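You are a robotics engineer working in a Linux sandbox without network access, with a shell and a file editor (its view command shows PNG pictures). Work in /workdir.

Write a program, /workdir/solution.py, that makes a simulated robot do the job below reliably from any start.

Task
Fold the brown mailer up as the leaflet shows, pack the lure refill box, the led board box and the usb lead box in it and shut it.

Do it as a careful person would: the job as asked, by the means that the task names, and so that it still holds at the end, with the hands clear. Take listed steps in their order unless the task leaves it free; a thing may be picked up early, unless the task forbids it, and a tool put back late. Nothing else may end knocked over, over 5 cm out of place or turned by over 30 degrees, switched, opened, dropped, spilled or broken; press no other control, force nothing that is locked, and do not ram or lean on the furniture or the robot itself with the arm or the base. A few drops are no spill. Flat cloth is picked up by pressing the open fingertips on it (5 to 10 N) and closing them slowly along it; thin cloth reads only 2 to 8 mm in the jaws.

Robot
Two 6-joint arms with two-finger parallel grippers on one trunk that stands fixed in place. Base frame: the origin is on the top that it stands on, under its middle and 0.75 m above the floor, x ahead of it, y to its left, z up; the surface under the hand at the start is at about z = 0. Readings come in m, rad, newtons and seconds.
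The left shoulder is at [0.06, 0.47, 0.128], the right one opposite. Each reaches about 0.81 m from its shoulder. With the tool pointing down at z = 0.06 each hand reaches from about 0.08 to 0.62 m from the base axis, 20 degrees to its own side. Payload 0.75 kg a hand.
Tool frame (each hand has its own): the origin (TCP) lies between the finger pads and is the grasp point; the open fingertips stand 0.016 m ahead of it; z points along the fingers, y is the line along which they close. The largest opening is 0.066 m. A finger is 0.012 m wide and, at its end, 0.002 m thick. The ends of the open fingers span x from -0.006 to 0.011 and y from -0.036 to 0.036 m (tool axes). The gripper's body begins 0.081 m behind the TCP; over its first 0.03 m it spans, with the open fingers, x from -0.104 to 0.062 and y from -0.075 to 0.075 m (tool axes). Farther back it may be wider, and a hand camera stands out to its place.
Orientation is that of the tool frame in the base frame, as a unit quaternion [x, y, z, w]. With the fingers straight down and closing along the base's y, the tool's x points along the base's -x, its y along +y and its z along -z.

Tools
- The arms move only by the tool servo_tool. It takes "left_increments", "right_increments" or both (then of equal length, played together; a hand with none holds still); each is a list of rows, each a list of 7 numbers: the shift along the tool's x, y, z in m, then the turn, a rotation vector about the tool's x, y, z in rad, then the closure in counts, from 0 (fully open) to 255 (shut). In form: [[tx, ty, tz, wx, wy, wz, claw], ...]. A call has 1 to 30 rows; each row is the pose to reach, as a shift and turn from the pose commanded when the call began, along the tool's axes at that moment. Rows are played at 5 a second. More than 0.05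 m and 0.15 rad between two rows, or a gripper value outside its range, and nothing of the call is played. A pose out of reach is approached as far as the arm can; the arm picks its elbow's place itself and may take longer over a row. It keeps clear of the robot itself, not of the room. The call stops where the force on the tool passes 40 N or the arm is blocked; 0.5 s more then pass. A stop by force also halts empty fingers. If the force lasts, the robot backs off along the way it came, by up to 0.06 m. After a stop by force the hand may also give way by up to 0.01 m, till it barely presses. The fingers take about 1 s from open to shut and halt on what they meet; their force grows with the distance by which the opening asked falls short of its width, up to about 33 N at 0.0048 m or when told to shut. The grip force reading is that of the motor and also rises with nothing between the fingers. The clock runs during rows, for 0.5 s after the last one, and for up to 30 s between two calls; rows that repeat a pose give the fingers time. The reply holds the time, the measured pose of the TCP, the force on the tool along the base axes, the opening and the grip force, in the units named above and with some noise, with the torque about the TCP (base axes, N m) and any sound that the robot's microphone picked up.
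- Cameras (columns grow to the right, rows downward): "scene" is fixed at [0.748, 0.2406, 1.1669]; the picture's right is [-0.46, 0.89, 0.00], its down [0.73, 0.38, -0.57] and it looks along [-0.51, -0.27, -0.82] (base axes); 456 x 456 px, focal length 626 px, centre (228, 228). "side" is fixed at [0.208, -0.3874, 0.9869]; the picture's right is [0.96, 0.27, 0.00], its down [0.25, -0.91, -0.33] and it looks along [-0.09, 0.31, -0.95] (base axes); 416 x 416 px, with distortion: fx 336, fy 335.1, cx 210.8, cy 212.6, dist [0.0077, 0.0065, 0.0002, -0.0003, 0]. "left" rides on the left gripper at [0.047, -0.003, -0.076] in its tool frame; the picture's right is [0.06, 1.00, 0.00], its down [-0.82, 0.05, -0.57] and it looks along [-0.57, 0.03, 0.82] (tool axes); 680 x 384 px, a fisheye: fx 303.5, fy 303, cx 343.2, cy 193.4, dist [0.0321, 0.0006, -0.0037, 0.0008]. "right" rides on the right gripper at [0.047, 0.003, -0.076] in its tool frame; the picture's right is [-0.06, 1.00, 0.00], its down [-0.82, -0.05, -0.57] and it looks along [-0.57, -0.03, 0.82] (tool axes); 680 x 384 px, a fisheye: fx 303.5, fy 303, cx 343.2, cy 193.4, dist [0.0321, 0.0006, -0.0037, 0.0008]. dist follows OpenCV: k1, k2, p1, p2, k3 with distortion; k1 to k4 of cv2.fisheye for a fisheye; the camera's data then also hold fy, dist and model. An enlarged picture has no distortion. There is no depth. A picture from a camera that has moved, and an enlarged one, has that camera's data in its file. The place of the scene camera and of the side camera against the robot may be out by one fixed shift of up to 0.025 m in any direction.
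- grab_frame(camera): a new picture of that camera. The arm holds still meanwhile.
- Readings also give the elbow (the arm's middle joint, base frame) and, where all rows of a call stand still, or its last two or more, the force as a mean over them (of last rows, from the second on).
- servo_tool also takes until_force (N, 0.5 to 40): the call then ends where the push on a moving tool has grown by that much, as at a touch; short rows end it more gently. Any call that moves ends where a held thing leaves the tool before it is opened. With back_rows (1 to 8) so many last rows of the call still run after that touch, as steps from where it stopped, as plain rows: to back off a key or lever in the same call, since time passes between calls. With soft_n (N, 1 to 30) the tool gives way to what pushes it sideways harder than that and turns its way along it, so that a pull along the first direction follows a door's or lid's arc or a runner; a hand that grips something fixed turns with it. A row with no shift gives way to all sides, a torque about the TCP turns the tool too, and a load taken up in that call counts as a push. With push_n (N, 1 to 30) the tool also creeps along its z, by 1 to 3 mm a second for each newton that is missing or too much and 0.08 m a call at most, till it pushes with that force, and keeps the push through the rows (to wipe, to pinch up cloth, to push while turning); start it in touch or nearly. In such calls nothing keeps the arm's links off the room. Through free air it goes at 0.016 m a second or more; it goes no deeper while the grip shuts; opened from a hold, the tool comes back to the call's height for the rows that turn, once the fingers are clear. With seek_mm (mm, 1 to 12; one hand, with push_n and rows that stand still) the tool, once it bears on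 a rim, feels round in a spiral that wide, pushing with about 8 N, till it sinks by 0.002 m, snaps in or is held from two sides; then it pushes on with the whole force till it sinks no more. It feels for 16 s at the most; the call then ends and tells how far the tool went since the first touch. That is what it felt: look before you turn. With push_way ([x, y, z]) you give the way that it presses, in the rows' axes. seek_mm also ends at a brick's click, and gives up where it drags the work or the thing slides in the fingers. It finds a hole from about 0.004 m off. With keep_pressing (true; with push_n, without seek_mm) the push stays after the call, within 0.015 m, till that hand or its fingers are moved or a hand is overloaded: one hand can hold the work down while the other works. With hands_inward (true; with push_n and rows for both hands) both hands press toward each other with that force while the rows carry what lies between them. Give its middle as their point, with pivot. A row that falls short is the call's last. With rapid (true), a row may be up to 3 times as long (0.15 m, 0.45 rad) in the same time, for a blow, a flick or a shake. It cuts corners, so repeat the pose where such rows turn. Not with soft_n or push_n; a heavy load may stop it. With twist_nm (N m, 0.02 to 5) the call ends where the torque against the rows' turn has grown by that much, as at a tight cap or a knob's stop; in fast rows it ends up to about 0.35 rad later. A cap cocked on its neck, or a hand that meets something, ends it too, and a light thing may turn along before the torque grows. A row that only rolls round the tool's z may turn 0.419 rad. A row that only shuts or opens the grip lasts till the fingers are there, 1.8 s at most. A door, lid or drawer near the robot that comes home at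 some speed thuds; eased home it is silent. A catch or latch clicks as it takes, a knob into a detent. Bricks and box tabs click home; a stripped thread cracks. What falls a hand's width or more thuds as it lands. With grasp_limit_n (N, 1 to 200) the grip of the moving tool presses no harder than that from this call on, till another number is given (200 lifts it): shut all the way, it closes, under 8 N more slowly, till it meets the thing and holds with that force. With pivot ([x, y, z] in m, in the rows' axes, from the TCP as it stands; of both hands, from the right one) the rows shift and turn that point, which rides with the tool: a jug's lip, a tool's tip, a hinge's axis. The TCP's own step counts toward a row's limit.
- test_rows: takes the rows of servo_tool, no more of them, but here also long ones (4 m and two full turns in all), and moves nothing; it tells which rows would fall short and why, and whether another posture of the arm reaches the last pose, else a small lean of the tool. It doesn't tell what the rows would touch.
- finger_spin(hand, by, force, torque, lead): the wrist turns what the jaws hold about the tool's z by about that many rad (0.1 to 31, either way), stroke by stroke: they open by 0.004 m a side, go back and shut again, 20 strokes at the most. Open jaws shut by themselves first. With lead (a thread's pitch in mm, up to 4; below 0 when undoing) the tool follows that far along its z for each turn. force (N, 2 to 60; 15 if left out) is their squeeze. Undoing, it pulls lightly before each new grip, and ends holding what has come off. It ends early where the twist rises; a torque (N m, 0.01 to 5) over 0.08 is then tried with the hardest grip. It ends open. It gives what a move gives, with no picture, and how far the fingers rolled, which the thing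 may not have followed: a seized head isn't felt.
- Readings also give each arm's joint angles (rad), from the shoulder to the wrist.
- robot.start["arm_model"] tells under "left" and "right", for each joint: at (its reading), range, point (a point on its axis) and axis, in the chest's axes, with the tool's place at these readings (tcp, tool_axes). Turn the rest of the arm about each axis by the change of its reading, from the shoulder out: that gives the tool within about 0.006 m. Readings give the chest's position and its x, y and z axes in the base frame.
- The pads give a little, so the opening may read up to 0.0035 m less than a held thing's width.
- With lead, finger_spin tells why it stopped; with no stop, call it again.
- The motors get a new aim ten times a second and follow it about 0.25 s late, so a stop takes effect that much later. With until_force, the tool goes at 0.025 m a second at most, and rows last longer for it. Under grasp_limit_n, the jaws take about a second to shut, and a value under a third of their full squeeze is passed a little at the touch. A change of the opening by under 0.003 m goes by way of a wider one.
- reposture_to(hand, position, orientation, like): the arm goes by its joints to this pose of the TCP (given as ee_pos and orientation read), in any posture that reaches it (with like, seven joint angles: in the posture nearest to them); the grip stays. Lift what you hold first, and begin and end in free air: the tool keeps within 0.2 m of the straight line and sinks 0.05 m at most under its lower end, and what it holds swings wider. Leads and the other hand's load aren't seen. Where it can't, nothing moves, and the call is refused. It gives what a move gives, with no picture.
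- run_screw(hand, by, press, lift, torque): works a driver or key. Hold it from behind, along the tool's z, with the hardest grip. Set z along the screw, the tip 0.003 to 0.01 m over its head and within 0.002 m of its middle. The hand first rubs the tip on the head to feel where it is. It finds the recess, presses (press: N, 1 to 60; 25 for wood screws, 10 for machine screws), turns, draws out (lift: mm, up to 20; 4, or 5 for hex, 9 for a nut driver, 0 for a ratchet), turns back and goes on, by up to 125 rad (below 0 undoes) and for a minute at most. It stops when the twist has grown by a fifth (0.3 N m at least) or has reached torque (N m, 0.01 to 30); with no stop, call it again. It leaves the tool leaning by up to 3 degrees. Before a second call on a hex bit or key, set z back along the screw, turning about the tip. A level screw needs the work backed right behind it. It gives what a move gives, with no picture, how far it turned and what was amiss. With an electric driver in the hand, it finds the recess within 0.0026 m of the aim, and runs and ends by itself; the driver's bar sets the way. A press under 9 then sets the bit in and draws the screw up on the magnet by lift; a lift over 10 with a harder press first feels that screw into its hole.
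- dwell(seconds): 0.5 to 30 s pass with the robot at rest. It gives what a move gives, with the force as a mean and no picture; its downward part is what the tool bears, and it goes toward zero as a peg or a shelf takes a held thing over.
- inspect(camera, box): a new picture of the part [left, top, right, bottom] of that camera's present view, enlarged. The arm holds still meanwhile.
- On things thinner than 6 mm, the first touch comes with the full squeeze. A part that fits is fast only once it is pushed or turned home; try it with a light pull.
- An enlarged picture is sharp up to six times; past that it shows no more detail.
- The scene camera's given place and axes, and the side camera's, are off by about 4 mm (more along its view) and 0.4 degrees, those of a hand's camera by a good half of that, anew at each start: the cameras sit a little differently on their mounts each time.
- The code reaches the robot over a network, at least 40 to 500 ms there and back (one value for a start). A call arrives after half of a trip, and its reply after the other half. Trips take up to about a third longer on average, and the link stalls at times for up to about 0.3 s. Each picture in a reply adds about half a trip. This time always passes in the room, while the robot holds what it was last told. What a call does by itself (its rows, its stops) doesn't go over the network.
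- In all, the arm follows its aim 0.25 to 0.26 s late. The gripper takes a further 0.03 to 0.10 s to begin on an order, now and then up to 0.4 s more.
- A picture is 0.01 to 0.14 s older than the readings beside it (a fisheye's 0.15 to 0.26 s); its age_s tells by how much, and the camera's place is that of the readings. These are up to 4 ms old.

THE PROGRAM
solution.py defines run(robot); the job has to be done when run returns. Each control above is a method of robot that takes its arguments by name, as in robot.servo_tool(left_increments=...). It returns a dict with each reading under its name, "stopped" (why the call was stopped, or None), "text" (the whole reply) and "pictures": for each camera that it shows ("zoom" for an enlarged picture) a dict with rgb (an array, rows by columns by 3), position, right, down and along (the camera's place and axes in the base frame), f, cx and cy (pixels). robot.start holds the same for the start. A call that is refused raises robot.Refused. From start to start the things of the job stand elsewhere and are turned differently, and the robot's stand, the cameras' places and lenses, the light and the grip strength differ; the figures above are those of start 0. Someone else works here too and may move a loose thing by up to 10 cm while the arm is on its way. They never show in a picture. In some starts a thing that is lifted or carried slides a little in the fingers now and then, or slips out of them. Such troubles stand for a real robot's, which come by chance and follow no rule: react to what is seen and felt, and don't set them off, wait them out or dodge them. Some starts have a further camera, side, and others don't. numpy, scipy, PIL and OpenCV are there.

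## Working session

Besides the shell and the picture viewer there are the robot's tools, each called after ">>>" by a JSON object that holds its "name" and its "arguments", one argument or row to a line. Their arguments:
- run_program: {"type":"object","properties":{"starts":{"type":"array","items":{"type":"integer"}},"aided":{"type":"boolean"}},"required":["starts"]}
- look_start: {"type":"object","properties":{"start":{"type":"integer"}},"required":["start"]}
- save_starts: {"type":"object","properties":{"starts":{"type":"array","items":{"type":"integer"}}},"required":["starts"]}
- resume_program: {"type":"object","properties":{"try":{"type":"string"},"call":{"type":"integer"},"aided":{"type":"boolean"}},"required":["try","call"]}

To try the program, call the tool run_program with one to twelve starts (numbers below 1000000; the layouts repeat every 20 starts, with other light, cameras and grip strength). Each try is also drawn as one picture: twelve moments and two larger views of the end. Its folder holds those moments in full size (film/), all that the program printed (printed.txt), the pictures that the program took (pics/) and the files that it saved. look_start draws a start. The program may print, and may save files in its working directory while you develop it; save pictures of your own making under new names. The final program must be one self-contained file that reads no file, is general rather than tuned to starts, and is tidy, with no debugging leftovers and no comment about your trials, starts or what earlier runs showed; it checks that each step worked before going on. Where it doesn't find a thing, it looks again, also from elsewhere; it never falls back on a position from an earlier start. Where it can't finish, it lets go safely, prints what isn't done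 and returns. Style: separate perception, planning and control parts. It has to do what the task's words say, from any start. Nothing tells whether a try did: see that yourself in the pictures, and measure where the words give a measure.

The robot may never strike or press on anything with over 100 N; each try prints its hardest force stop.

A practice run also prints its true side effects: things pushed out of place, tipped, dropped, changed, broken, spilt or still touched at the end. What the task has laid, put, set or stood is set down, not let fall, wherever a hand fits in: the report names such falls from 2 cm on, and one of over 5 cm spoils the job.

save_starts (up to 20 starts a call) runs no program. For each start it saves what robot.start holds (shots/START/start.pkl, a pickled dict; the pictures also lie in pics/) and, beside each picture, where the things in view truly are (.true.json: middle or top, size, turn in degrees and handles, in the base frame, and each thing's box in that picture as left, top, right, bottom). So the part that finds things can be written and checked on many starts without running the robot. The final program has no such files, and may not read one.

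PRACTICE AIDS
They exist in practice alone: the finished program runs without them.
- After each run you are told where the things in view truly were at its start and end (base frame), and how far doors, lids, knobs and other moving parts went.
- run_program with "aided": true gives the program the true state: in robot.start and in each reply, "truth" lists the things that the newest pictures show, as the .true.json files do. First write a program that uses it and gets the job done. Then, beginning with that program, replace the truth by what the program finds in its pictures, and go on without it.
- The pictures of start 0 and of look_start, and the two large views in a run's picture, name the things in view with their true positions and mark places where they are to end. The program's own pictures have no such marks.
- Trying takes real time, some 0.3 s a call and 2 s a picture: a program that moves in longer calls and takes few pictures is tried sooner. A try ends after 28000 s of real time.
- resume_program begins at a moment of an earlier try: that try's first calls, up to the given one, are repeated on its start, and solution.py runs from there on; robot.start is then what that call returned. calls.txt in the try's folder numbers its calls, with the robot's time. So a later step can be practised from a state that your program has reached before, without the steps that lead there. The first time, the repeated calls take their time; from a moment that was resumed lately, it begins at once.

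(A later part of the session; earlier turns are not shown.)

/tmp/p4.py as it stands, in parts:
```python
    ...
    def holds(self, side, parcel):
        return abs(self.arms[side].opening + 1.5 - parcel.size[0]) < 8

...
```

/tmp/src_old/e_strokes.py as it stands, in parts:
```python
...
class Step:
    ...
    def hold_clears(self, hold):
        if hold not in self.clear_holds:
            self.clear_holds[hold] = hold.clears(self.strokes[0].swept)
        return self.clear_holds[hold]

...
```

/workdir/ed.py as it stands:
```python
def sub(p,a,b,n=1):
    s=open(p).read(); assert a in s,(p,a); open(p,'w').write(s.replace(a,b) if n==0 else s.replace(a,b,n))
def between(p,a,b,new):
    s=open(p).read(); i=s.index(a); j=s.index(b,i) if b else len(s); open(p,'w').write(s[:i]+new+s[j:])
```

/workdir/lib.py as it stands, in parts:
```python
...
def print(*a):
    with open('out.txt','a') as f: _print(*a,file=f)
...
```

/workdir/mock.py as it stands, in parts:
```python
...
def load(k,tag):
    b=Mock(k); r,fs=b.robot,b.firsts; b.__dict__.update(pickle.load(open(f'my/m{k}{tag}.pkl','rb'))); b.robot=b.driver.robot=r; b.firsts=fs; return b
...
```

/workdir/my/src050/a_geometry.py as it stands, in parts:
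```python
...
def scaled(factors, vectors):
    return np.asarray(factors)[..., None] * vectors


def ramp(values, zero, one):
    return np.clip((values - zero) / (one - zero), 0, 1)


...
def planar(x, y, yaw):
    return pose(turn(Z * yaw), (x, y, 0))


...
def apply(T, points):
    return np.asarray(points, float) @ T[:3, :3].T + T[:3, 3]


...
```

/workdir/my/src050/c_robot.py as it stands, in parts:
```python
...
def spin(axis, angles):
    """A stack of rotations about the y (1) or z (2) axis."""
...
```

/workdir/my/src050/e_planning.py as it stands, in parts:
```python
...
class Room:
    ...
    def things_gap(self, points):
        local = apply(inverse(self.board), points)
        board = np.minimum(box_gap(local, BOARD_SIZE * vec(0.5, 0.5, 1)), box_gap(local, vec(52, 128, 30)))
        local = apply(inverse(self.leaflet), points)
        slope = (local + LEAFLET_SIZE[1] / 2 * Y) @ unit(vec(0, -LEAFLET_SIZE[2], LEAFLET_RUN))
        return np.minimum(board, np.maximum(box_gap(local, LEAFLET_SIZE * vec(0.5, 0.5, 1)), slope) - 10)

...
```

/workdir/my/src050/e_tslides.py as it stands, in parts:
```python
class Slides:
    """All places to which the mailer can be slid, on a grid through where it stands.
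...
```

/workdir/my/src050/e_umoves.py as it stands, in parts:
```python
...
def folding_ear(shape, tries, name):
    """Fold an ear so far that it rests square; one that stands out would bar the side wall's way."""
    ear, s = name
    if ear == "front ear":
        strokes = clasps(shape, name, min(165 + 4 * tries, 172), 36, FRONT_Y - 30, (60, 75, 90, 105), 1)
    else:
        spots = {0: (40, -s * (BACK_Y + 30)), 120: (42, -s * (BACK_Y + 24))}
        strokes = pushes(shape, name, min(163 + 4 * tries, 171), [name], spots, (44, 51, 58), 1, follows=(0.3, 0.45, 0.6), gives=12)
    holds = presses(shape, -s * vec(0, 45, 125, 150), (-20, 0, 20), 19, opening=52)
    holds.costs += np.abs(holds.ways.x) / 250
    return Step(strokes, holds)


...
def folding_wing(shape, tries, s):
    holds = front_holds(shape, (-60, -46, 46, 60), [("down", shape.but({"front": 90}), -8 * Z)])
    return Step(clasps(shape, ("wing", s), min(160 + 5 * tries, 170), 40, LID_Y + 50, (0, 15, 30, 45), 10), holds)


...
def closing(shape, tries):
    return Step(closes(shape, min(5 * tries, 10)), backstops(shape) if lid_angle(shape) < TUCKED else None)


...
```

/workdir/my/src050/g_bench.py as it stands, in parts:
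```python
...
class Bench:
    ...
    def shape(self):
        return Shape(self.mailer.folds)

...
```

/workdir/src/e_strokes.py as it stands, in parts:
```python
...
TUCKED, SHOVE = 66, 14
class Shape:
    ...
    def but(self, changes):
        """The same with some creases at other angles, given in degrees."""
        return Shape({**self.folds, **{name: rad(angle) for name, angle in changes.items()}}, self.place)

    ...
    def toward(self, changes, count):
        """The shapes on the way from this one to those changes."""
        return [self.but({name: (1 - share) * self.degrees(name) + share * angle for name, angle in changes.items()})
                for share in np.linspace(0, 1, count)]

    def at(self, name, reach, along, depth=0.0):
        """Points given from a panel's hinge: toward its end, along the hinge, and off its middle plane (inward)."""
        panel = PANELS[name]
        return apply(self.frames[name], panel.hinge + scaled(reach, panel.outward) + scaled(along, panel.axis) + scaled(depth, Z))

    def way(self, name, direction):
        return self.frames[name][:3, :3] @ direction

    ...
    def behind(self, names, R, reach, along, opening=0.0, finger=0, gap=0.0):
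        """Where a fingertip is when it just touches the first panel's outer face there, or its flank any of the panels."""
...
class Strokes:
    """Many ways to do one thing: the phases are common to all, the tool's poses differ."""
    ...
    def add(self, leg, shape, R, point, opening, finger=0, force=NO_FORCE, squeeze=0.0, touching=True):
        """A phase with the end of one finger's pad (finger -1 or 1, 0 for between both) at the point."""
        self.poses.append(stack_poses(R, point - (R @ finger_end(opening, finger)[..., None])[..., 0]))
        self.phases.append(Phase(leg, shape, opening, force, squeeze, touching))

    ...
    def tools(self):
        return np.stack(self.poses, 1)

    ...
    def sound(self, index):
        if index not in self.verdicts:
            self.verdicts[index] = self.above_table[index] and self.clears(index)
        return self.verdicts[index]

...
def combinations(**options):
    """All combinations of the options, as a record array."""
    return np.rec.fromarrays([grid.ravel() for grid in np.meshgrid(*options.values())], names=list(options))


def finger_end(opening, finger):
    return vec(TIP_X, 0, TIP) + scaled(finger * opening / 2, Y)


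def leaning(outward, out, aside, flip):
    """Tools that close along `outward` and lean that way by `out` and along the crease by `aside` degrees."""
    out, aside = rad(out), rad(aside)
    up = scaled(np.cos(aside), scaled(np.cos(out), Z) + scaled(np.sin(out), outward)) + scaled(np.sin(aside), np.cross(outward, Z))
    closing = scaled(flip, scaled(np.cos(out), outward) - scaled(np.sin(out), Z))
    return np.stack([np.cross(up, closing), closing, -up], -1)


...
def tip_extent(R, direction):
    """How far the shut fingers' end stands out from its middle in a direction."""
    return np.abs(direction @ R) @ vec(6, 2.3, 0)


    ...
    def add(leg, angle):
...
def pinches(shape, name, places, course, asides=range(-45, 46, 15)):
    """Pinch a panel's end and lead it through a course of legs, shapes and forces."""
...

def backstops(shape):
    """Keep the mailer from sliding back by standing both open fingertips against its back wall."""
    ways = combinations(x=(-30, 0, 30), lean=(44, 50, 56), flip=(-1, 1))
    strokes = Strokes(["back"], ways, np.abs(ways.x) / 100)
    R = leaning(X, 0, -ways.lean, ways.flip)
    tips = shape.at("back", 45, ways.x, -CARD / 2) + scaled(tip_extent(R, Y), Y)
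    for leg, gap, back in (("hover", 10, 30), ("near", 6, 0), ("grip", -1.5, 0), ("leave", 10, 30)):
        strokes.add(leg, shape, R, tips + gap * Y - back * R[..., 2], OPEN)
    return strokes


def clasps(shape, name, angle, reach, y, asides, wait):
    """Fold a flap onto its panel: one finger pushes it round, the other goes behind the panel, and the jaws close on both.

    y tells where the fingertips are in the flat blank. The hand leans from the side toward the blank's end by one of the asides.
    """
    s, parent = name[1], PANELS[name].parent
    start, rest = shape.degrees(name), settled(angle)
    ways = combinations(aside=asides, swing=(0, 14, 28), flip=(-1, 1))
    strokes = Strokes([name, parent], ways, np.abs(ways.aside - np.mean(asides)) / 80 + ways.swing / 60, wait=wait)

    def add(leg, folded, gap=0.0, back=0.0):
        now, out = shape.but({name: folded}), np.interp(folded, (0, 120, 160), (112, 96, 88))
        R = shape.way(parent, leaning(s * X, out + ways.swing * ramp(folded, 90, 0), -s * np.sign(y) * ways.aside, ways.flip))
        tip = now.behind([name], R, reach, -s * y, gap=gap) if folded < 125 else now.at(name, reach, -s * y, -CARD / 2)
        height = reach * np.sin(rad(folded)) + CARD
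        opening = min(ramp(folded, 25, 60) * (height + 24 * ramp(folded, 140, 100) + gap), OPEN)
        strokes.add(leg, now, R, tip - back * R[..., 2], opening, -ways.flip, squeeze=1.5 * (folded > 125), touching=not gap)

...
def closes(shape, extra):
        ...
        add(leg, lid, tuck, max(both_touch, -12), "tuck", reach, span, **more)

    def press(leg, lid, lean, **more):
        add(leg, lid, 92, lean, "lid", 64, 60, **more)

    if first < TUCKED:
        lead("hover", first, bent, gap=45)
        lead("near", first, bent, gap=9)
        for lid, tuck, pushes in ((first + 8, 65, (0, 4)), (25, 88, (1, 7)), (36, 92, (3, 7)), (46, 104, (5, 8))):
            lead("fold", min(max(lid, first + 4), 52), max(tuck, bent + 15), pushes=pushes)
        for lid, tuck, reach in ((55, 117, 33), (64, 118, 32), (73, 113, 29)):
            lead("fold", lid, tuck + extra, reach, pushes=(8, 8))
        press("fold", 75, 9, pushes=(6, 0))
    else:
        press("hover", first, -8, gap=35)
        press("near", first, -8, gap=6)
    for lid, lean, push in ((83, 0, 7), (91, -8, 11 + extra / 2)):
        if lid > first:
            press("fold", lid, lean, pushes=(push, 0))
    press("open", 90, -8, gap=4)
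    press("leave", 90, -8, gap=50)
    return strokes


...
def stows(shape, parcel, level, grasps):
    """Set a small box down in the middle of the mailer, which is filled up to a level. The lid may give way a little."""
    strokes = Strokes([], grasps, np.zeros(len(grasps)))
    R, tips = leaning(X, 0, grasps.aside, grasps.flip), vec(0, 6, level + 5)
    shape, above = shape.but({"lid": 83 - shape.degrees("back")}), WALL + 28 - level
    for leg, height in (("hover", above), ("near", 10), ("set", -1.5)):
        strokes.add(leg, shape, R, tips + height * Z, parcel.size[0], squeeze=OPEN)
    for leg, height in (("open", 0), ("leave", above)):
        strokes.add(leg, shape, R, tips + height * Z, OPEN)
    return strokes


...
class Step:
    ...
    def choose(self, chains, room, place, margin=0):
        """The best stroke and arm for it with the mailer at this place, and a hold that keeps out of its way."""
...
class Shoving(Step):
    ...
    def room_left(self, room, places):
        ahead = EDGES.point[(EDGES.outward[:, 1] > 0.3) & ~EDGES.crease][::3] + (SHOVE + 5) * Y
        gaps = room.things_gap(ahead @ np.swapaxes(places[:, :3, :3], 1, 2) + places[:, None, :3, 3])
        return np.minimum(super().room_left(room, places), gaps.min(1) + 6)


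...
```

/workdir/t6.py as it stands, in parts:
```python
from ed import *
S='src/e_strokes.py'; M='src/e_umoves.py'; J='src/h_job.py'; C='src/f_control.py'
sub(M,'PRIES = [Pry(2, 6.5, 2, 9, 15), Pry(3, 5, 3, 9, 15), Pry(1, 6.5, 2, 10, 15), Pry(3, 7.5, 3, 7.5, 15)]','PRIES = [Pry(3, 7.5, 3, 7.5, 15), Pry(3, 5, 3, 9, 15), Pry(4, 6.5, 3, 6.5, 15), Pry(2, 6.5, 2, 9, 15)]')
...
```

```bash
cd /workdir; cat src/e_tslides.py src/e_planning.py
```

```text
class Slides:
    """All places to which the mailer can be slid, on a grid through where it stands.

    It is led by its front wall; while that is too low to be pinched, it is dragged by a fingertip and cannot be turned.
    """

    STRIDE, TURNS, REGRIP = 20.0, 36, 400.0

    def __init__(self, shape, place, chains, room):
        self.chains, self.room = chains, room
        xs, ys = (np.arange(low, high, self.STRIDE) + (at - low) % self.STRIDE
                  for at, low, high in zip(place[:2, 3], (0, -330), (480, 330)))
        x, y, yaw = np.meshgrid(xs, ys, heading(place) + np.arange(self.TURNS) * 2 * np.pi / self.TURNS, indexing="ij")
        self.places = stack_poses(spin(2, yaw), np.stack([x, y, 0 * x], -1)).reshape(-1, 4, 4)
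        start = np.abs(self.places - place).sum((1, 2)).argmin()
        gaps = room.card_gap(self.places, card_points(shape.frames))
        support = room.support(self.places, PANELS["floor"].outline)
        free = np.flatnonzero((gaps >= min(gaps[start] - 3, 12)) & (support >= min(support[start] - 3, 0)))
        self.dragged = shape.degrees("front") < 44
        if self.dragged:
            self.strokes = presses(shape, (-40, 40), [20], 9, [0], range(0, 360, 120))
        else:
            self.strokes = pinches(shape, "front", (-40, 40), [], (-30, 0, 30))
        self.grips = list(itertools.product(chains, filter(self.strokes.sound, range(len(self.strokes.ways)))))
        nodes = np.full((len(self.grips) + 1, x.size), -1)
        nodes[-1, free] = 0
        for layer, (side, index) in zip(nodes, self.grips):
            q = chains[side].joints(self.places[free] @ self.strokes.tools[index, [0, 2], None])
            able = np.flatnonzero(joint_room(q).min(0) > 0.04)
            layer[free[able[room.arm_gap(chains[side], q[1, able], 30.0, coarse=True) > 10]]] = 0
        self.layers, self.cells = np.nonzero(nodes == 0)
        nodes[self.layers, self.cells] = np.arange(len(self.cells))
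        self.resting = nodes[-1]
        graph = self.graph(nodes.reshape(-1, *x.shape), 1 + 2 * ramp(gaps, 35, 10))
        self.lengths, self.before = csgraph.dijkstra(graph, directed=False, indices=self.resting[start], return_predecessors=True)

    def graph(self, nodes, tightness):
        """Edges between neighbouring places under one grip, and from each grip to the mailer at rest."""
        held, edges = nodes[:-1], []
        steps = list(itertools.product((-1, 0, 1), (-1, 0, 1), [0] if self.dragged else (-1, 0, 1)))
        for step in steps[len(steps) // 2 + 1:]:
            padded = np.pad(held, ((0, 0), (1, 1), (1, 1), (0, 0)), constant_values=-1)
            edges.append((np.roll(padded, step, (1, 2, 3))[:, 1:-1, 1:-1], self.STRIDE * np.linalg.norm(step)))
        costs = vec(*(self.REGRIP / 2 + 100 * self.strokes.costs[index] for _, index in self.grips))[:, None, None, None]
        edges.append((np.broadcast_to(nodes[-1], held.shape), costs))
        a, b, weights = [], [], []
        for neighbours, cost in edges:
            linked = (held >= 0) & (neighbours >= 0)
            a.append(held[linked])
            b.append(neighbours[linked])
            weights.append(np.broadcast_to(cost, held.shape)[linked] * tightness[self.cells[a[-1]]])
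        return sparse.csr_matrix((np.concatenate(weights), (np.concatenate(a), np.concatenate(b))), (len(self.cells),) * 2)

    def toward(self, step, limit):
        """The first grip and its row of places on the way to where the step costs less than the limit, or None."""
        cells = np.flatnonzero(self.resting >= 0)
        cells = cells[np.isfinite(self.lengths[self.resting[cells]]) & (self.lengths[self.resting[cells]] > 0)]
        cells = cells[step.room_left(self.room, self.places[cells]) > 12]
        cells = np.random.default_rng(0).permutation(cells)[:3000]
        if not len(cells):
            return None
        efforts = self.lengths[self.resting[cells]] / 900
        hopes = step.promise(self.chains, self.places[cells]) + efforts
        found = []
        for _ in range(40):
            i = hopes.argmin()
            if not np.isfinite(hopes[i]) or len(found) == 4:
                break
            place = self.places[cells[i]]
            plan = step.choose(self.chains, self.room, place, margin=6)
            if plan and plan.cost < limit:
                found.append((plan.cost + efforts[i], cells[i]))
            apart = np.linalg.norm((self.places[cells] - place)[:, :2] @ np.diag([140, 0, 0, 1.0]), axis=(1, 2))
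            hopes = np.where(apart < 40, np.inf, hopes + 0.5 * ramp(apart, 130, 40) * (plan is None))
        if not found:
            return None
        way = [self.resting[min(found)[1]]]
        while self.before[way[-1]] >= 0:
            way.append(self.before[way[-1]])
        way = list(itertools.takewhile(lambda node: self.layers[node] < len(self.grips), way[-2::-1]))
        (side, index), places = self.grips[self.layers[way[0]]], self.places[self.cells[way]]
        return Choice(0, side, self.strokes, index, self.chains[side].joints(places[0] @ self.strokes.tools[index])), places


# ======================================================================================
# Planning
# ======================================================================================

NO_FORCE = np.zeros(3)
Key = namedtuple("Key", "tool opening force squeeze", defaults=(NO_FORCE, 0.0))


def dense(keys, stride, swivel):
    """The keys with more put between them, so that no step shifts or turns the tool by more than given."""
    out = [keys[0]]
    for a, b in zip(keys, keys[1:]):
        step = difference(a.tool, b.tool)
        count = int(np.ceil(max(np.linalg.norm(step[:3]) / stride, np.linalg.norm(step[3:]) / swivel,
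                                np.linalg.norm(b.force - a.force) / 5, abs(b.opening - a.opening) / (5 if b.force.any() else 9), 1e-3)))
        for share in np.arange(1, count + 1) / count:
            out.append(Key(nudged(a.tool, share * step), *(u + share * (v - u) for u, v in zip(a[1:], b[1:]))))
    return out


def joint_path(waypoints, stride, swivel):
    """Joint angles along straight lines in joint space, spaced by the tool's shift and turn."""
    out = [waypoints[0]]
    for a, b in zip(waypoints, waypoints[1:]):
        shares = np.linspace(0, 1, 41)
        T = links(a + shares[:, None] * (b - a))[0]
        shift = np.linalg.norm(np.diff(T[:, :3, 3], axis=0), axis=1)
        angle = np.arccos(np.clip((np.sum(T[1:, :3, :3] * T[:-1, :3, :3], (1, 2)) - 1) / 2, -1, 1))
        length = np.cumsum([0, *np.maximum(np.maximum(shift / stride, angle / swivel), np.abs(b - a).max() / 40 / 0.15)])
        count = max(1, int(np.ceil(length[-1])))
        out += [a + share * (b - a) for share in np.interp(np.arange(1, count + 1) / count * length[-1], length, shares)]
    return np.array(out)


def openings_along(path, first, last):
    """On a way through the air the jaws shut at once, but open only from halfway on."""
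    return np.where(np.arange(len(path)) < len(path) // 2, min(first, last), last).astype(float)


def make_card_points(spacing=7.0):
    """Points that cover the blank, and the panel of each."""
    grid = np.stack(np.meshgrid(np.arange(-224, 225, spacing), np.arange(-119, 286, spacing)), -1).reshape(-1, 2)
    points, panels = [EDGES.point], [EDGES.panel]
    for index, panel in enumerate(PANELS.values()):
        inside = np.vstack([grid[panel.beyond(grid) < -2], panel.outline])
        points.append(np.column_stack([inside, np.full(len(inside), CARD / 2)]))
        panels.append(np.full(len(inside), index))
    return np.vstack(points), np.concatenate(panels)


CARD_POINTS, CARD_PANELS = make_card_points()


def card_points(frames):
    T = np.array([frames[name] for name in NAMES])[CARD_PANELS]
    return np.einsum("nij,nj->ni", T[:, :3, :3], CARD_POINTS) + T[:, :3, 3]


def box_gap(points, half):
    excess = np.abs(points) - half
    return np.linalg.norm(np.maximum(excess, 0), axis=-1) + np.minimum(excess.max(-1), 0)


def post_gap(points, centre, radius, height):
    return np.maximum(np.linalg.norm(points[..., :2] - centre[:2], axis=-1) - radius, points[..., 2] - height)


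class Room:
    """The things that stay where they are. Gaps are measured from any stack of points."""

    CELL, CORNER, CELLS = 6.0, vec(-300, -620, 3), (190, 207, 60)

    def __init__(self, blank, board, leaflet, hands):
        """The table is only trusted under the hands' first places and a little beyond what stands on it."""
        self.board, self.leaflet = board, leaflet
        corners = vec((-1, -1, 0), (-1, 1, 0), (1, 1, 0), (1, -1, 0)) / 2
        feet = [apply(blank, EDGES.point), apply(board, corners * BOARD_SIZE), apply(leaflet, corners * LEAFLET_SIZE),
                0.93 * np.array(hands), *(shoulder + corners * 2 * BASE_RADIUS for shoulder in SHOULDERS.values())]
        self.table = Polygon(np.vstack(feet)[:, :2])
        self.table.offsets += 40

    @staticmethod
    def pole_gap(points):
        way = unit(POLE_HIGH - POLE_LOW)
        offset = points - POLE_LOW
        shaft = np.linalg.norm(offset - np.maximum(offset @ way, 0)[..., None] * way, axis=-1) - POLE_RADIUS
        return np.minimum(shaft, post_gap(points, POLE_LOW, FOOT_RADIUS, POLE_LOW[2]))

    @staticmethod
    def base_gap(points):
        points = np.concatenate([points[..., :1], np.abs(points[..., 1:2]), points[..., 2:]], -1)
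        shoulder = SHOULDERS["left"]
        return np.minimum.reduce([post_gap(points, shoulder, BASE_RADIUS, 170), post_gap(points, shoulder, PLATE_RADIUS, 25),
                                  box_gap(points - (shoulder * vec(1, 1, 0) - 135 * X), vec(75, 55, 75))])

    def things_gap(self, points):
        local = apply(inverse(self.board), points)
        board = np.minimum(box_gap(local, BOARD_SIZE * vec(0.5, 0.5, 1)), box_gap(local, vec(52, 128, 30)))
        local = apply(inverse(self.leaflet), points)
        slope = (local + LEAFLET_SIZE[1] / 2 * Y) @ unit(vec(0, -LEAFLET_SIZE[2], LEAFLET_RUN))
        return np.minimum(board, np.maximum(box_gap(local, LEAFLET_SIZE * vec(0.5, 0.5, 1)), slope) - 10)

    def gap(self, points):
        """The robot keeps some distance from itself, which counts as part of it."""
        return np.minimum(np.minimum(self.pole_gap(points), self.base_gap(points)) - 15, self.things_gap(points))

    def fields(self):
        """The gap on a grid, for a hand and for card. Card that lies flat passes under the robot's feet."""
        points = np.moveaxis(np.indices(self.CELLS, np.float32), 0, -1) * self.CELL + self.CORNER
        pole, base, things = (np.array([gap(layer) for layer in points], np.float32)
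                              for gap in (self.pole_gap, self.base_gap, self.things_gap))
        for_hand = np.minimum(np.minimum(pole, base) - 15, things)
        pole[:, :, 0], base[:, :, 0] = np.inf, base[:, :, 0] + 45
        return {"hand": for_hand, "card": np.minimum(np.minimum(pole, base), things)}

    def coarse_gap(self, points, of="hand"):
        cells = np.moveaxis((points - self.CORNER) / self.CELL + 0.5, -1, 0).astype(int)
        return self.fields[of].ravel()[np.ravel_multi_index(cells, self.CELLS, mode="clip")]

    def card_gap(self, places, points):
        """For a stack of places: how far these points of the mailer are from the fixed things."""
        points = points[np.unique(np.round(points / 22), axis=0, return_index=True)[1]]
        return np.concatenate([self.coarse_gap(points @ np.swapaxes(part[:, :3, :3], 1, 2) + part[:, None, :3, 3], "card").min(1)
                               for part in np.array_split(places, len(places) // 1000 + 1)])

    def support(self, places, spots):
        """For a stack of places: how far these spots of the mailer's plane lie within the table's rim."""
        xy = spots @ np.swapaxes(places[:, :2, :2], 1, 2) + places[:, None, :2, 3]
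        return -self.table.beyond(xy).max(1)

    def arm_gap(self, chain, q, opening, coarse=False):
        """For a stack of postures: how far hand and arm are from the fixed things."""
        skin, balls = hand_skin(chain.tool(q), opening), chain.spheres(q)
        arm = np.minimum(np.minimum(self.pole_gap(balls) - 15, self.things_gap(balls)), balls[..., 2]) - ARM_RADII
        return np.minimum((self.coarse_gap if coarse else self.gap)(skin).min((-1, -2)), arm.min(-1))


class Surroundings:
    """All that one arm has to keep clear of while it travels: room, table, card and the other arm."""

    def __init__(self, chain, room, card, other):
        self.chain, self.room, self.card, self.other = chain, room, card, other

    def gaps(self, path, opening):
        body = Body(self.chain, path, opening)
        gaps = np.minimum.reduce([self.room.arm_gap(self.chain, path, opening), body.skins[..., 2].min(1),
                                  body.gaps(self.other) - 50, wrist_radius(path) - 70])
        for i, (T, opening, balls) in enumerate(zip(body.tools, body.openings, body.balls)):
            gaps[i] = min(gaps[i], hand_distances(T, opening, self.card).min(),
                          (cdist(self.card[::5], balls[6:]) - ARM_RADII[6:]).min())
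        return gaps

    def passable(self, waypoints, openings, ends, clearance):
        """Whether the way keeps so far clear; near its ends it may be as tight as they are."""
        for stride in (70, 20):
            path = joint_path(waypoints, stride, stride / 200)
            travel = np.cumsum([0, *np.linalg.norm(np.diff(self.chain.tool(path)[:, :3, 3], axis=0), axis=1)])
            needed = np.minimum(ends[0] + clearance / 170 * travel, ends[1] + clearance / 170 * (travel[-1] - travel)) - 3
            if np.any(self.gaps(path, openings_along(path, *openings)) < np.minimum(needed, clearance)):
                return False
        return True

    def route(self, start, goal, openings, clearance):
        """Waypoints in joint space from start to goal, or None."""
        ends = self.gaps(np.array([start, goal]), vec(min(openings), openings[1]))
        rng = np.random.default_rng(0)

        def drawn_off(q, up, back):
            T = self.chain.tool(q)
            return np.clip(self.chain.joints(nudged(T, vec(*(up * Z - back * T[:3, 2]), 0, 0, 0))), JOINT_LOW, JOINT_HIGH)

        def ways_out(q):
            tucked = q - vec(0, 0.45, -0.3, 0, 0, 0)
            return [[], [drawn_off(q, 60, 0)], [drawn_off(q, 30, 60)], [drawn_off(q, 150, 0)], [drawn_off(q, 90, 90)],
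                    [drawn_off(q, 40, 30), np.clip(tucked, JOINT_LOW, JOINT_HIGH)]]

        options = [a + b[::-1] for a in ways_out(start) for b in ways_out(goal)]
        for _ in range(90):
            high = (start + goal) / 2 + rng.normal(0, [0.5, 0.2, 0.3, 0.4, 0.3, 0.5]) - vec(0, 0.6, 0, 0, 0, 0)
            a, b = (ways_out(q)[rng.integers(6)] for q in (start, goal))
            options.append(a + [np.clip(high, JOINT_LOW, JOINT_HIGH)] + b[::-1])
        options = [[start, *vias, goal] for vias in options]
        for waypoints in sorted(options, key=lambda w: np.abs(np.diff(w, axis=0) * vec(2, 2, 2, 1, 1, 0.6)).max(1).sum()):
            if self.passable(waypoints, openings, ends, clearance):
                return waypoints[1:]
        return None


def viewpoints(chain, target, distances, tilts, count, rng):
    """Postures in which the hand's camera looks at the target."""
    azimuth, roll = rng.uniform(-np.pi, np.pi, (2, count))
    tilt = rad(rng.uniform(*tilts, count))
    camera = spin(2, azimuth) @ spin(1, np.pi - tilt) @ spin(2, roll)
    R = camera @ turn(Y * np.arctan2(-CAMERA_LOOKS[0], CAMERA_LOOKS[2]) * 0.75)
    eye = target - rng.uniform(*distances, (count, 1)) * camera[..., 2]
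    q = chain.joints(stack_poses(R, eye - R @ CAMERA_AT))
    return q[joint_room(q) > 0.05]
```

```bash
cd /workdir; awk '/call 159 /,/call 221 /' runs/051_start8/out.txt | cut -c1-210; python3 - <<'E'
from exp import *
import glob
last=None
for f in sorted(glob.glob('runs/051_start8/o*.pkl'),key=lambda f:int(f.split('/o')[-1][:-4])):
    t=pickle.load(open(f,'rb'))[4].get('spares board')
    c=[round(1000*x) for x in t['centre']]+[t['yaw']]
    if c!=last: builtins.print(f,c,t['n']); last=c
E
grep -n "locate\|fetch\|shows" runs/051_start3/out.txt | cut -c1-150
```

```text
== FW=84 BW=74 LFE=-7 LBE=92 RFE=-7 RBE=-19 call 159 t=384 cpu=28 | BW=74? FW=83? LBE=92 LFE=-8 RBE=-18 RFE=-8 | [227, -4, 2] 145 t0
 plan ('fold', ('front ear', -1)) 1.13 L:asi=105,swi=0,fli=1 R:x=150,y=-20,azi=30,lea=0,rol=0 1s
  no travel ['right', 'left'] ((25,),)
  [165] glance sh0.85 mv [ 0.2 -1.9 -0.1]
[167] set+grip r tip [150.  -20.3   2. ] err [-1.3 -1.1 -1. ] F [ 10. -12.  25.] op 51.5
[170] fold l tip [-56.8 -55.4  24.7] err [ 0.5 -0.2 -7.5] F [-5.  2. -1.] op 10.5
  [175] glance sh0.80 mv [ 1.   6.9 -2. ] LFE~1
== FW=87 BW=73 LFE=3 LBE=91 RFE=-8 RBE=-18 call 175 t=421 cpu=31 | BW=74? FW=86 LBE=91 RBE=-16 RFE=-8 | [223, -10, 2] 142 t0
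 plan ('fold', ('front ear', -1)) 0.66 R:asi=90,swi=0,fli=1 L:x=125,y=0,azi=240,lea=0,rol=0 1s
  no travel ['left', 'right'] ((25,),)
  [181] glance sh0.79 mv [-0.8  1.   0. ]
[183] set+grip l tip [123.8  -3.5   2.7] err [-0.3 -2.  -0.3] F [-3. -1. 30.] op 51.5
[185] fold r tip [-59.  -56.4  30.7] err [-2.3 -1.6 -1. ] F [-1.  7. -0.] op 9.2
  [190] glance sh0.83 mv [ 2.5  6.7 -2.5] BAD LFE=0/9 LFE~1
== FW=88 BW=78 LBE=91 RFE=-7 RBE=-14 call 190 t=457 cpu=34 | BW=74? FW=86 LBE=91 LFE=9 RBE=-15 RFE=-8 | [217, -13, 2] 140 t0
 plan ('fold', ('front ear', -1)) 0.59 R:asi=90,swi=0,fli=1 L:x=125,y=-20,azi=60,lea=0,rol=180 1s
  [194] glance sh0.81 mv [ 1.4 -0.2  0. ] BAD LFE=0/9
[196] set+grip l tip [125.2 -22.9   2.8] err [ 1.  -1.5 -0.2] F [-2. -2. 33.] op 51.3
[198] fold r tip [-57.1 -56.8  31.4] err [-0.9 -1.7 -0.2] F [-2.  6. -0.] op 5.6
  [203] NO sh0.33 mv [ 3.1 13.4 -5.7] BAD FW=93/86 LFE=96/9 FW~90 LFE~90 LBE~90 LLW~90 LOW~90 LIW~90 ROW~90
  [208] seen sh0.87 mv [ 7.3 19.1 -7.7] LFE~3
== FW=86 BW=78 LFE=16 LBE=93 RFE=-7 RBE=-13 call 208 t=494 cpu=37 | BW=79 FW=86? LBE=91 LFE=9? RBE=-15? RFE=-8 | [197, -24, 2] 132 t0
 plan ('fold', ('front ear', -1)) 0.59 R:asi=90,swi=0,fli=1 L:x=125,y=-20,azi=90,lea=0,rol=180 0s
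  [212] glance sh0.86 mv [-1.1  1.8 -0.1] BAD LFE=16/9
[214] set+grip l tip [126.5 -22.3   2.8] err [ 1.5 -0.6 -0.2] F [-1. -1. 28.] op 51.0
[216] fold r tip [-65.7 -58.3  32.6] err [-9.1 -2.3  1. ] F [-8.  8.  1.] op 6.9
  [221] glance sh0.88 mv [ 1.4 -1.   0.1] LFE~1
== FW=86 BW=78 LFE=94 LBE=91 RFE=-7 RBE=-13 call 221 t=524 cpu=39 | BW=79? FW=82 LBE=91 LFE=95 RBE=-15 RFE=-8 | [197, -22, 2] 132 t0
runs/051_start8/o5.pkl [221, -322, 6, -91.0] 3
runs/051_start8/o17.pkl [222, -326, 6, -91.0] 17
runs/051_start8/o125.pkl [228, -343, 6, -93.0] 122
171:  locate lure refill box [ 182.  -283.9  172.6] 12.0 calls 2 true [184.0, -284.0, 20.0, -97, 'age', 0]
173:  [344] fetch R:asi=20,fli=1 [ 178.5 -286.6  173.5] op 44.8 true [185.0, -256.0, 101.0, -97, 'age', 0]
178:  shows 1.0 [1.1 9.  0.2] true [307.0, 21.0, 11.0, 168, 'age', 0]
180:  locate led board box [ 267.  -292.   179.9] 12.0 calls 7 true [272.0, -290.0, 20.0, -94, 'age', 0]
182:  [365] fetch R:asi=20,fli=1 None op 66.1 true [205.0, -275.0, 20.0, -95, 'age', 0]
183:  locate led board box [ 202.5 -274.8  175.1] 12.0 calls 2 true [205.0, -275.0, 20.0, -95, 'age', 0]
185:  [373] fetch R:asi=20,fli=1 [ 196.5 -277.1  175.2] op 49.4 true [204.0, -247.0, 99.0, -94, 'age', 0]
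190:  shows 1.0 [ 1.1 10.4 -0. ] true [305.0, 23.0, 27.0, 168, 'age', 0]
192:  locate usb lead box [ 352.4 -297.1 -179.5] 12.0 calls 7 true [360.0, -296.0, 21.0, -90, 'age', 0]
194:  [394] fetch R:asi=20,fli=1 [ 354.6 -299.2  179.6] op 41.2 true [360.0, -263.0, 102.0, -90, 'age', 0]
199:  shows 0.87 [1.  7.2 0.1] true [308.0, 20.0, 44.0, 168, 'age', 0]
```

```bash
cd /workdir; sed -n 292,352p src/e_strokes.py; cat > my/fm.py <<'E'
import sys; sys.path.insert(0,'/workdir')
from exp import *
P=builtins.print
b,_=pickle.load(open('runs/051_start8/st/495.pkl','rb'))
sh=b.shape; step=closing(sh,0)
P('sound',sum(step.strokes.sound(i) for i in range(len(step.strokes.ways))),len(step.strokes.ways),'holds',[tuple(step.holds.ways[i].tolist()) for i in range(len(step.holds.ways)) if step.hold_clears(i)])
S=Slides(sh,b.mailer.place,b.chains,b.room); P('grips',[(s,S.strokes.ways[i].tolist()) for s,i in S.grips], 'reach',np.isfinite(S.lengths[S.resting[S.resting>=0]]).sum())
P(S.toward(step,np.inf) is not None)
for yaw in range(-180,180,30):
    P(yaw,' '.join(''.join((lambda p:'.' if p is None else str(min(int(p.cost),9)))(step.choose(b.chains,b.room,planar(x,y,rad(yaw)))) for x in range(140,440,60)) for y in (-120,-60,0,60,120)))
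E
timeout 300 python3 my/fm.py
```

```text
                                      ("leave", 3, 5, 0), ("leave", 14, 40, 0), ("leave", 14, 80, 0)):
        strokes.add(leg, shape, R, anvil - ahead * Y - scaled(height / -R[:, 2, 2], R[..., 2]), OPEN, -ways.flip, -share * push * Z)
    return strokes


def slip_under(strokes, shape, R, tip, aside):
    """The phases in which the shut fingers come down beside flat card, and go in under it once it is rocked up."""
    strokes.add("hover", shape, R, tip + 1.25 * aside + 20 * Z, 0, touching=False)
    strokes.add("near", shape, R, tip + aside, 0, touching=False)


def pushes(shape, crease, angle, names, spots, leans, wait=0, lifted=None, follows=(0, 0.25, 0.5), gives=0, rest=None, push=0):
    """Fold a crease to an angle by pushing on the first of the named panels from behind with the shut fingers.

    spots gives the fingertips' place on the panel (reach, along) for angles of the crease.
    Where the panel lies flat, lifted is the shape in which it rests on the fingers at first.
    The hand turns along with the panel by one of the shares in follows; the panel's parent gives by some degrees.
    Over the last stretch the arm adds a push of so many newtons.
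    """
    first, name, parent = lifted or shape, names[0], PANELS[crease].parent
    start, hinge = first.degrees(crease), shape.way(crease, PANELS[crease].axis)
    way, after = first.toward({crease: angle}, 8), shape.but({crease: rest or max(settled(angle - 6), start)})
    if gives:
        way = [pushed.but({parent: shape.degrees(parent) + gives * np.cos(pushed.folds[crease])}) for pushed in way]
        after = after.but({parent: min(shape.degrees(parent), 76)})
    ways = combinations(azimuth=range(0, 360, 15), lean=leans, roll=range(0, 360, 45), follow=follows, rise=(0, 20)[:1 + bool(gives)])

    def turned(pushed):
        share = (pushed.degrees(crease) - start) / (angle - start)
        follow = Rotation.from_rotvec(scaled(ways.follow * share * rad(angle - start), hinge)).as_matrix()
        return follow @ pointing(ways.azimuth, ways.lean - ways.rise * max(share, 0) ** 2, ways.roll)

    def spot(pushed):
        return [np.interp(pushed.degrees(crease), list(spots), part) for part in zip(*spots.values())]

    fingers = np.array([turned(pushed)[..., 2] for pushed in way])
    facing = np.array([z @ pushed.way(name, Z) for z, pushed in zip(fingers, way)])
    outward = np.sign(spot(first)[1]) * shape.way(name, PANELS[name].axis)
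    from_side = fingers[0] @ outward < -0.45 if len(names) > 1 else True
    apt = from_side & (facing.min(0) > (-0.45 if len(names) > 1 else -0.3)) & (facing[-1] > -0.25) & (fingers.max(0)[:, 2] < -0.2)
    ways, facing = ways[apt], facing[[0, -1]][:, apt]
    strokes = Strokes([*names, crease], ways, ways.lean / 200 + ways.follow / 4 + 0.5 * ramp(facing, 0.2, -0.45).sum(0), wait=wait)

    def tips(pushed, gap=0.0):
        return turned(pushed), pushed.behind(names, turned(pushed), *spot(pushed), gap=gap)

    def add(leg, pushed, gap=0.0, back=0.0):
        R, tip = tips(pushed, gap)
        force = push * ramp(pushed.degrees(crease), angle - 30, angle) * pushed.way(name, Z)
        strokes.add(leg, pushed, R, tip - back * R[..., 2], 0, force=force, touching=not gap)

    if lifted:
        slip_under(strokes, shape, *tips(lifted), 24 * outward + 28 * Y)
        add("near", lifted)
    else:
        add("hover", shape, 9, 35)
        add("near", shape, 9)
    for pushed in way[1:]:
        add("fold", pushed)
    for pushed in way[-2::-1]:
        if pushed.folds[crease] > after.folds[crease]:
sound 28 30 holds [(-30, 44, -1), (-30, 44, 1), (0, 44, -1), (0, 44, 1), (30, 44, -1), (30, 44, 1), (-30, 50, -1), (-30, 50, 1), (0, 50, -1), (0, 50, 1), (30, 50, -1), (30, 50, 1), (-30, 56, -1), (-30, 56, 1), (0, 56, -1), (0, 56, 1), (30, 56, -1), (30, 56, 1)]
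grips [] reach 1
False
-180 ..... ..... ..... 3222. 43222
-150 ..... ..... ..... 12... 112..
-120 ..... 2.... 12... 011.. 013..
-90 .1... 413.. .2... 213.. .1...
-60 013.. 011.. 123.. 2.... .....
-30 112.. 12... ..... ..... .....
0 33222 4222. ..... ..... .....
30 .4234 .323. .44.4 ..... .....
60 ..200 ..100 ..001 ...11 .....
90 111.1 ...10 ...10 ...10 110.1
120 ..... ...11 ..001 ..100 ..200
150 ..... ..... .34.4 .2233 .4234
```

```bash
cd /workdir; python3 - <<'E'
from ed import *
p='src/e_strokes.py'
between(p,'def backstops(','def clasps(','''def backstops(shape):
    """Keep the mailer from sliding back by standing the open fingertips against its back wall; one of them, if the hand is swung aside."""
    ways = combinations(x=(-24, 0, 24), lean=(44, 50, 56), swing=(-40, -20, 0, 20, 40), flip=(-1, 1))
    strokes = Strokes(["back"], ways, np.abs(ways.x) / 100 + np.abs(ways.swing) / 80 + 0.3 * (ways.swing != 0))
    R = spin(2, rad(ways.swing)) @ leaning(X, 0, -ways.lean, ways.flip)
    tips = shape.at("back", 45, ways.x, -CARD / 2) + scaled(tip_extent(R, Y), Y)
    for leg, gap, back in (("hover", 10, 30), ("near", 6, 0), ("grip", -1.5, 0), ("leave", 10, 30)):
        strokes.add(leg, shape, R, tips + gap * Y - back * R[..., 2], OPEN, -np.sign(ways.swing) * ways.flip)
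    return strokes


''')
sub(p,'''def clasps(shape, name, angle, reach, y, asides, wait):''','''def clasps(shape, name, angle, reaches, y, asides, wait, gives=0):''')
sub(p,'''toward the blank's end by one of the asides.
''','''toward the blank's end by one of the asides.
    reaches are the fingertip's first and last distance from the crease; the panel gives way by some millimetres at first.
''')
sub(p,'''        tip = now.behind([name], R, reach, -s * y, gap=gap) if folded < 125 else now.at(name, reach, -s * y, -CARD / 2)
''','''        reach = np.interp(folded, (30, 120), reaches)
        tip = now.behind([name], R, reach, -s * y, gap=gap) if folded < 125 else now.at(name, reach, -s * y, -CARD / 2)
        tip = tip + (leg == "fold") * gives * ramp(folded, 110, 30) * shape.way(parent, Z)
''')
sub(p,'''((first + 8, 65, (0, 4)), (25, 88, (1, 7)), (36, 92, (3, 7)), (46, 104, (5, 8)))''','''((first + 8, 65, (0, 2)), (25, 88, (1, 3)), (36, 92, (2, 3)), (46, 104, (2, 4)))''')
sub(p,'''((55, 117, 33), (64, 118, 32), (73, 113, 29))''','''((55, 117, 33), (64, 118, 32), (71, 114, 29))''')
sub(p,'pushes=(8, 8))','pushes=(4, 6))')
sub(p,'press("fold", 75, 9, pushes=(6, 0))','press("fold", 73, 2, pushes=(3, 0))')
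sub(p,'((83, 0, 7), (91, -8, 11 + extra / 2))','((83, -6, 5), (91, -8, 10 + extra / 2))')
sub(p,'''        ahead = EDGES.point[(EDGES.outward[:, 1] > 0.3) & ~EDGES.crease][::3] + (SHOVE + 5) * Y
        gaps = room.things_gap(ahead @ np.swapaxes(places[:, :3, :3], 1, 2) + places[:, None, :3, 3])
''','''        ahead = EDGES.point[(EDGES.outward[:, 1] > 0.3) & ~EDGES.crease][::3] + (SHOVE + 12) * Y
        gaps = room.things_gap(ahead @ np.swapaxes(places[:, :3, :3], 1, 2) + places[:, None, :3, 3])
''')
sub(p,'vec(0, 6, level + 5)','vec(0, 4, level + 5)')
p='src/e_umoves.py'
sub(p,'36, FRONT_Y - 30, (60, 75, 90, 105), 1)','(43, 36), FRONT_Y - 30, (60, 75, 90, 105), 1, 8 + 5 * (tries % 3))')
sub(p,'(-20, 0, 20), 19, opening=52)','(-20, 0, 20), 19, opening=62)')
sub(p,'170), 40, LID_Y','170), (40, 40), LID_Y')
E
cat > my/fm.py <<'E'
import sys; sys.path.insert(0,'/workdir')
from exp import *
P=builtins.print
b,_=pickle.load(open('runs/051_start8/st/495.pkl','rb'))
for lid,tk in ((0,0),(0,45),(5,55),(12,70),(25,60),(50,68)):
    sh=b.shape.but({'lid':lid,'tuck':tk}); st=pinches(sh,'front',(-62,-40,40,62),[],(-60,-48,-30,0,30,48,60))
    P(lid,tk,[st.ways[i].tolist() for i in range(len(st.ways)) if st.sound(i)])
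sh=b.shape; st=backstops(sh)
for i in range(0,len(st.ways),9): P(st.ways[i],[apply(st.tools[i,2],finger_end(OPEN,f)).round() for f in(-1,1)],st.sound(i))
step=closing(sh,0)
for yaw in range(-180,180,30):
    P(yaw,' '.join(''.join((lambda p:'.' if p is None else str(min(int(p.cost),9)))(step.choose(b.chains,b.room,planar(x,y,rad(yaw)))) for x in range(140,440,60)) for y in (-120,-60,0,60,120)))
E
timeout 300 python3 my/fm.py
```

```text
0 0 [(40, -30, -1), (40, -30, 1), (62, -30, -1), (62, -30, 1), (-40, 0, -1), (-40, 0, 1), (40, 0, -1), (40, 0, 1), (-62, 30, -1), (-62, 30, 1), (-40, 30, -1), (-40, 30, 1)]
0 45 []
5 55 []
12 70 []
25 60 []
50 68 []
(-24, 44, -40, -1) [array([-24.,  60.,  47.]), array([-75., 103.,  47.])] False
(-24, 44, 40, 1) [array([-24.,  60.,  47.]), array([ 27., 103.,  47.])] False
(0, 44, 40, -1) [array([ 51., 103.,  47.]), array([ 0., 60., 47.])] False
(24, 44, 20, 1) [array([24., 60., 47.]), array([86., 83., 47.])] True
(-24, 50, 20, -1) [array([38., 83., 47.]), array([-24.,  60.,  47.])] True
(0, 50, 0, 1) [array([-33.,  59.,  47.]), array([33., 59., 47.])] True
(24, 50, 0, -1) [array([57., 59., 47.]), array([-9., 59., 47.])] True
(-24, 56, -20, 1) [array([-86.,  82.,  47.]), array([-24.,  60.,  47.])] True
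(0, 56, -20, -1) [array([ 0., 60., 47.]), array([-62.,  82.,  47.])] True
(24, 56, -40, 1) [array([-27., 102.,  47.]), array([24., 60., 47.])] True
-180 ..... ..... ..... 2222. 22112
-150 ..... ..... ..... 12... 112..
-120 ..... 2.... 11... 121.. 0122.
-90 11... 112.. .11.. 1134. 11...
-60 0122. 121.. 113.. 2.... .....
-30 112.. 12... ..... ..... .....
0 22112 2222. ..... ..... .....
30 .1111 .2111 .2222 ..... .....
60 ..410 ..000 .3001 ...11 .....
90 21011 ..200 ...10 ..200 21011
120 ..... ...11 .3001 ..000 ..410
150 ..... ..... .2222 .2111 .1111
```

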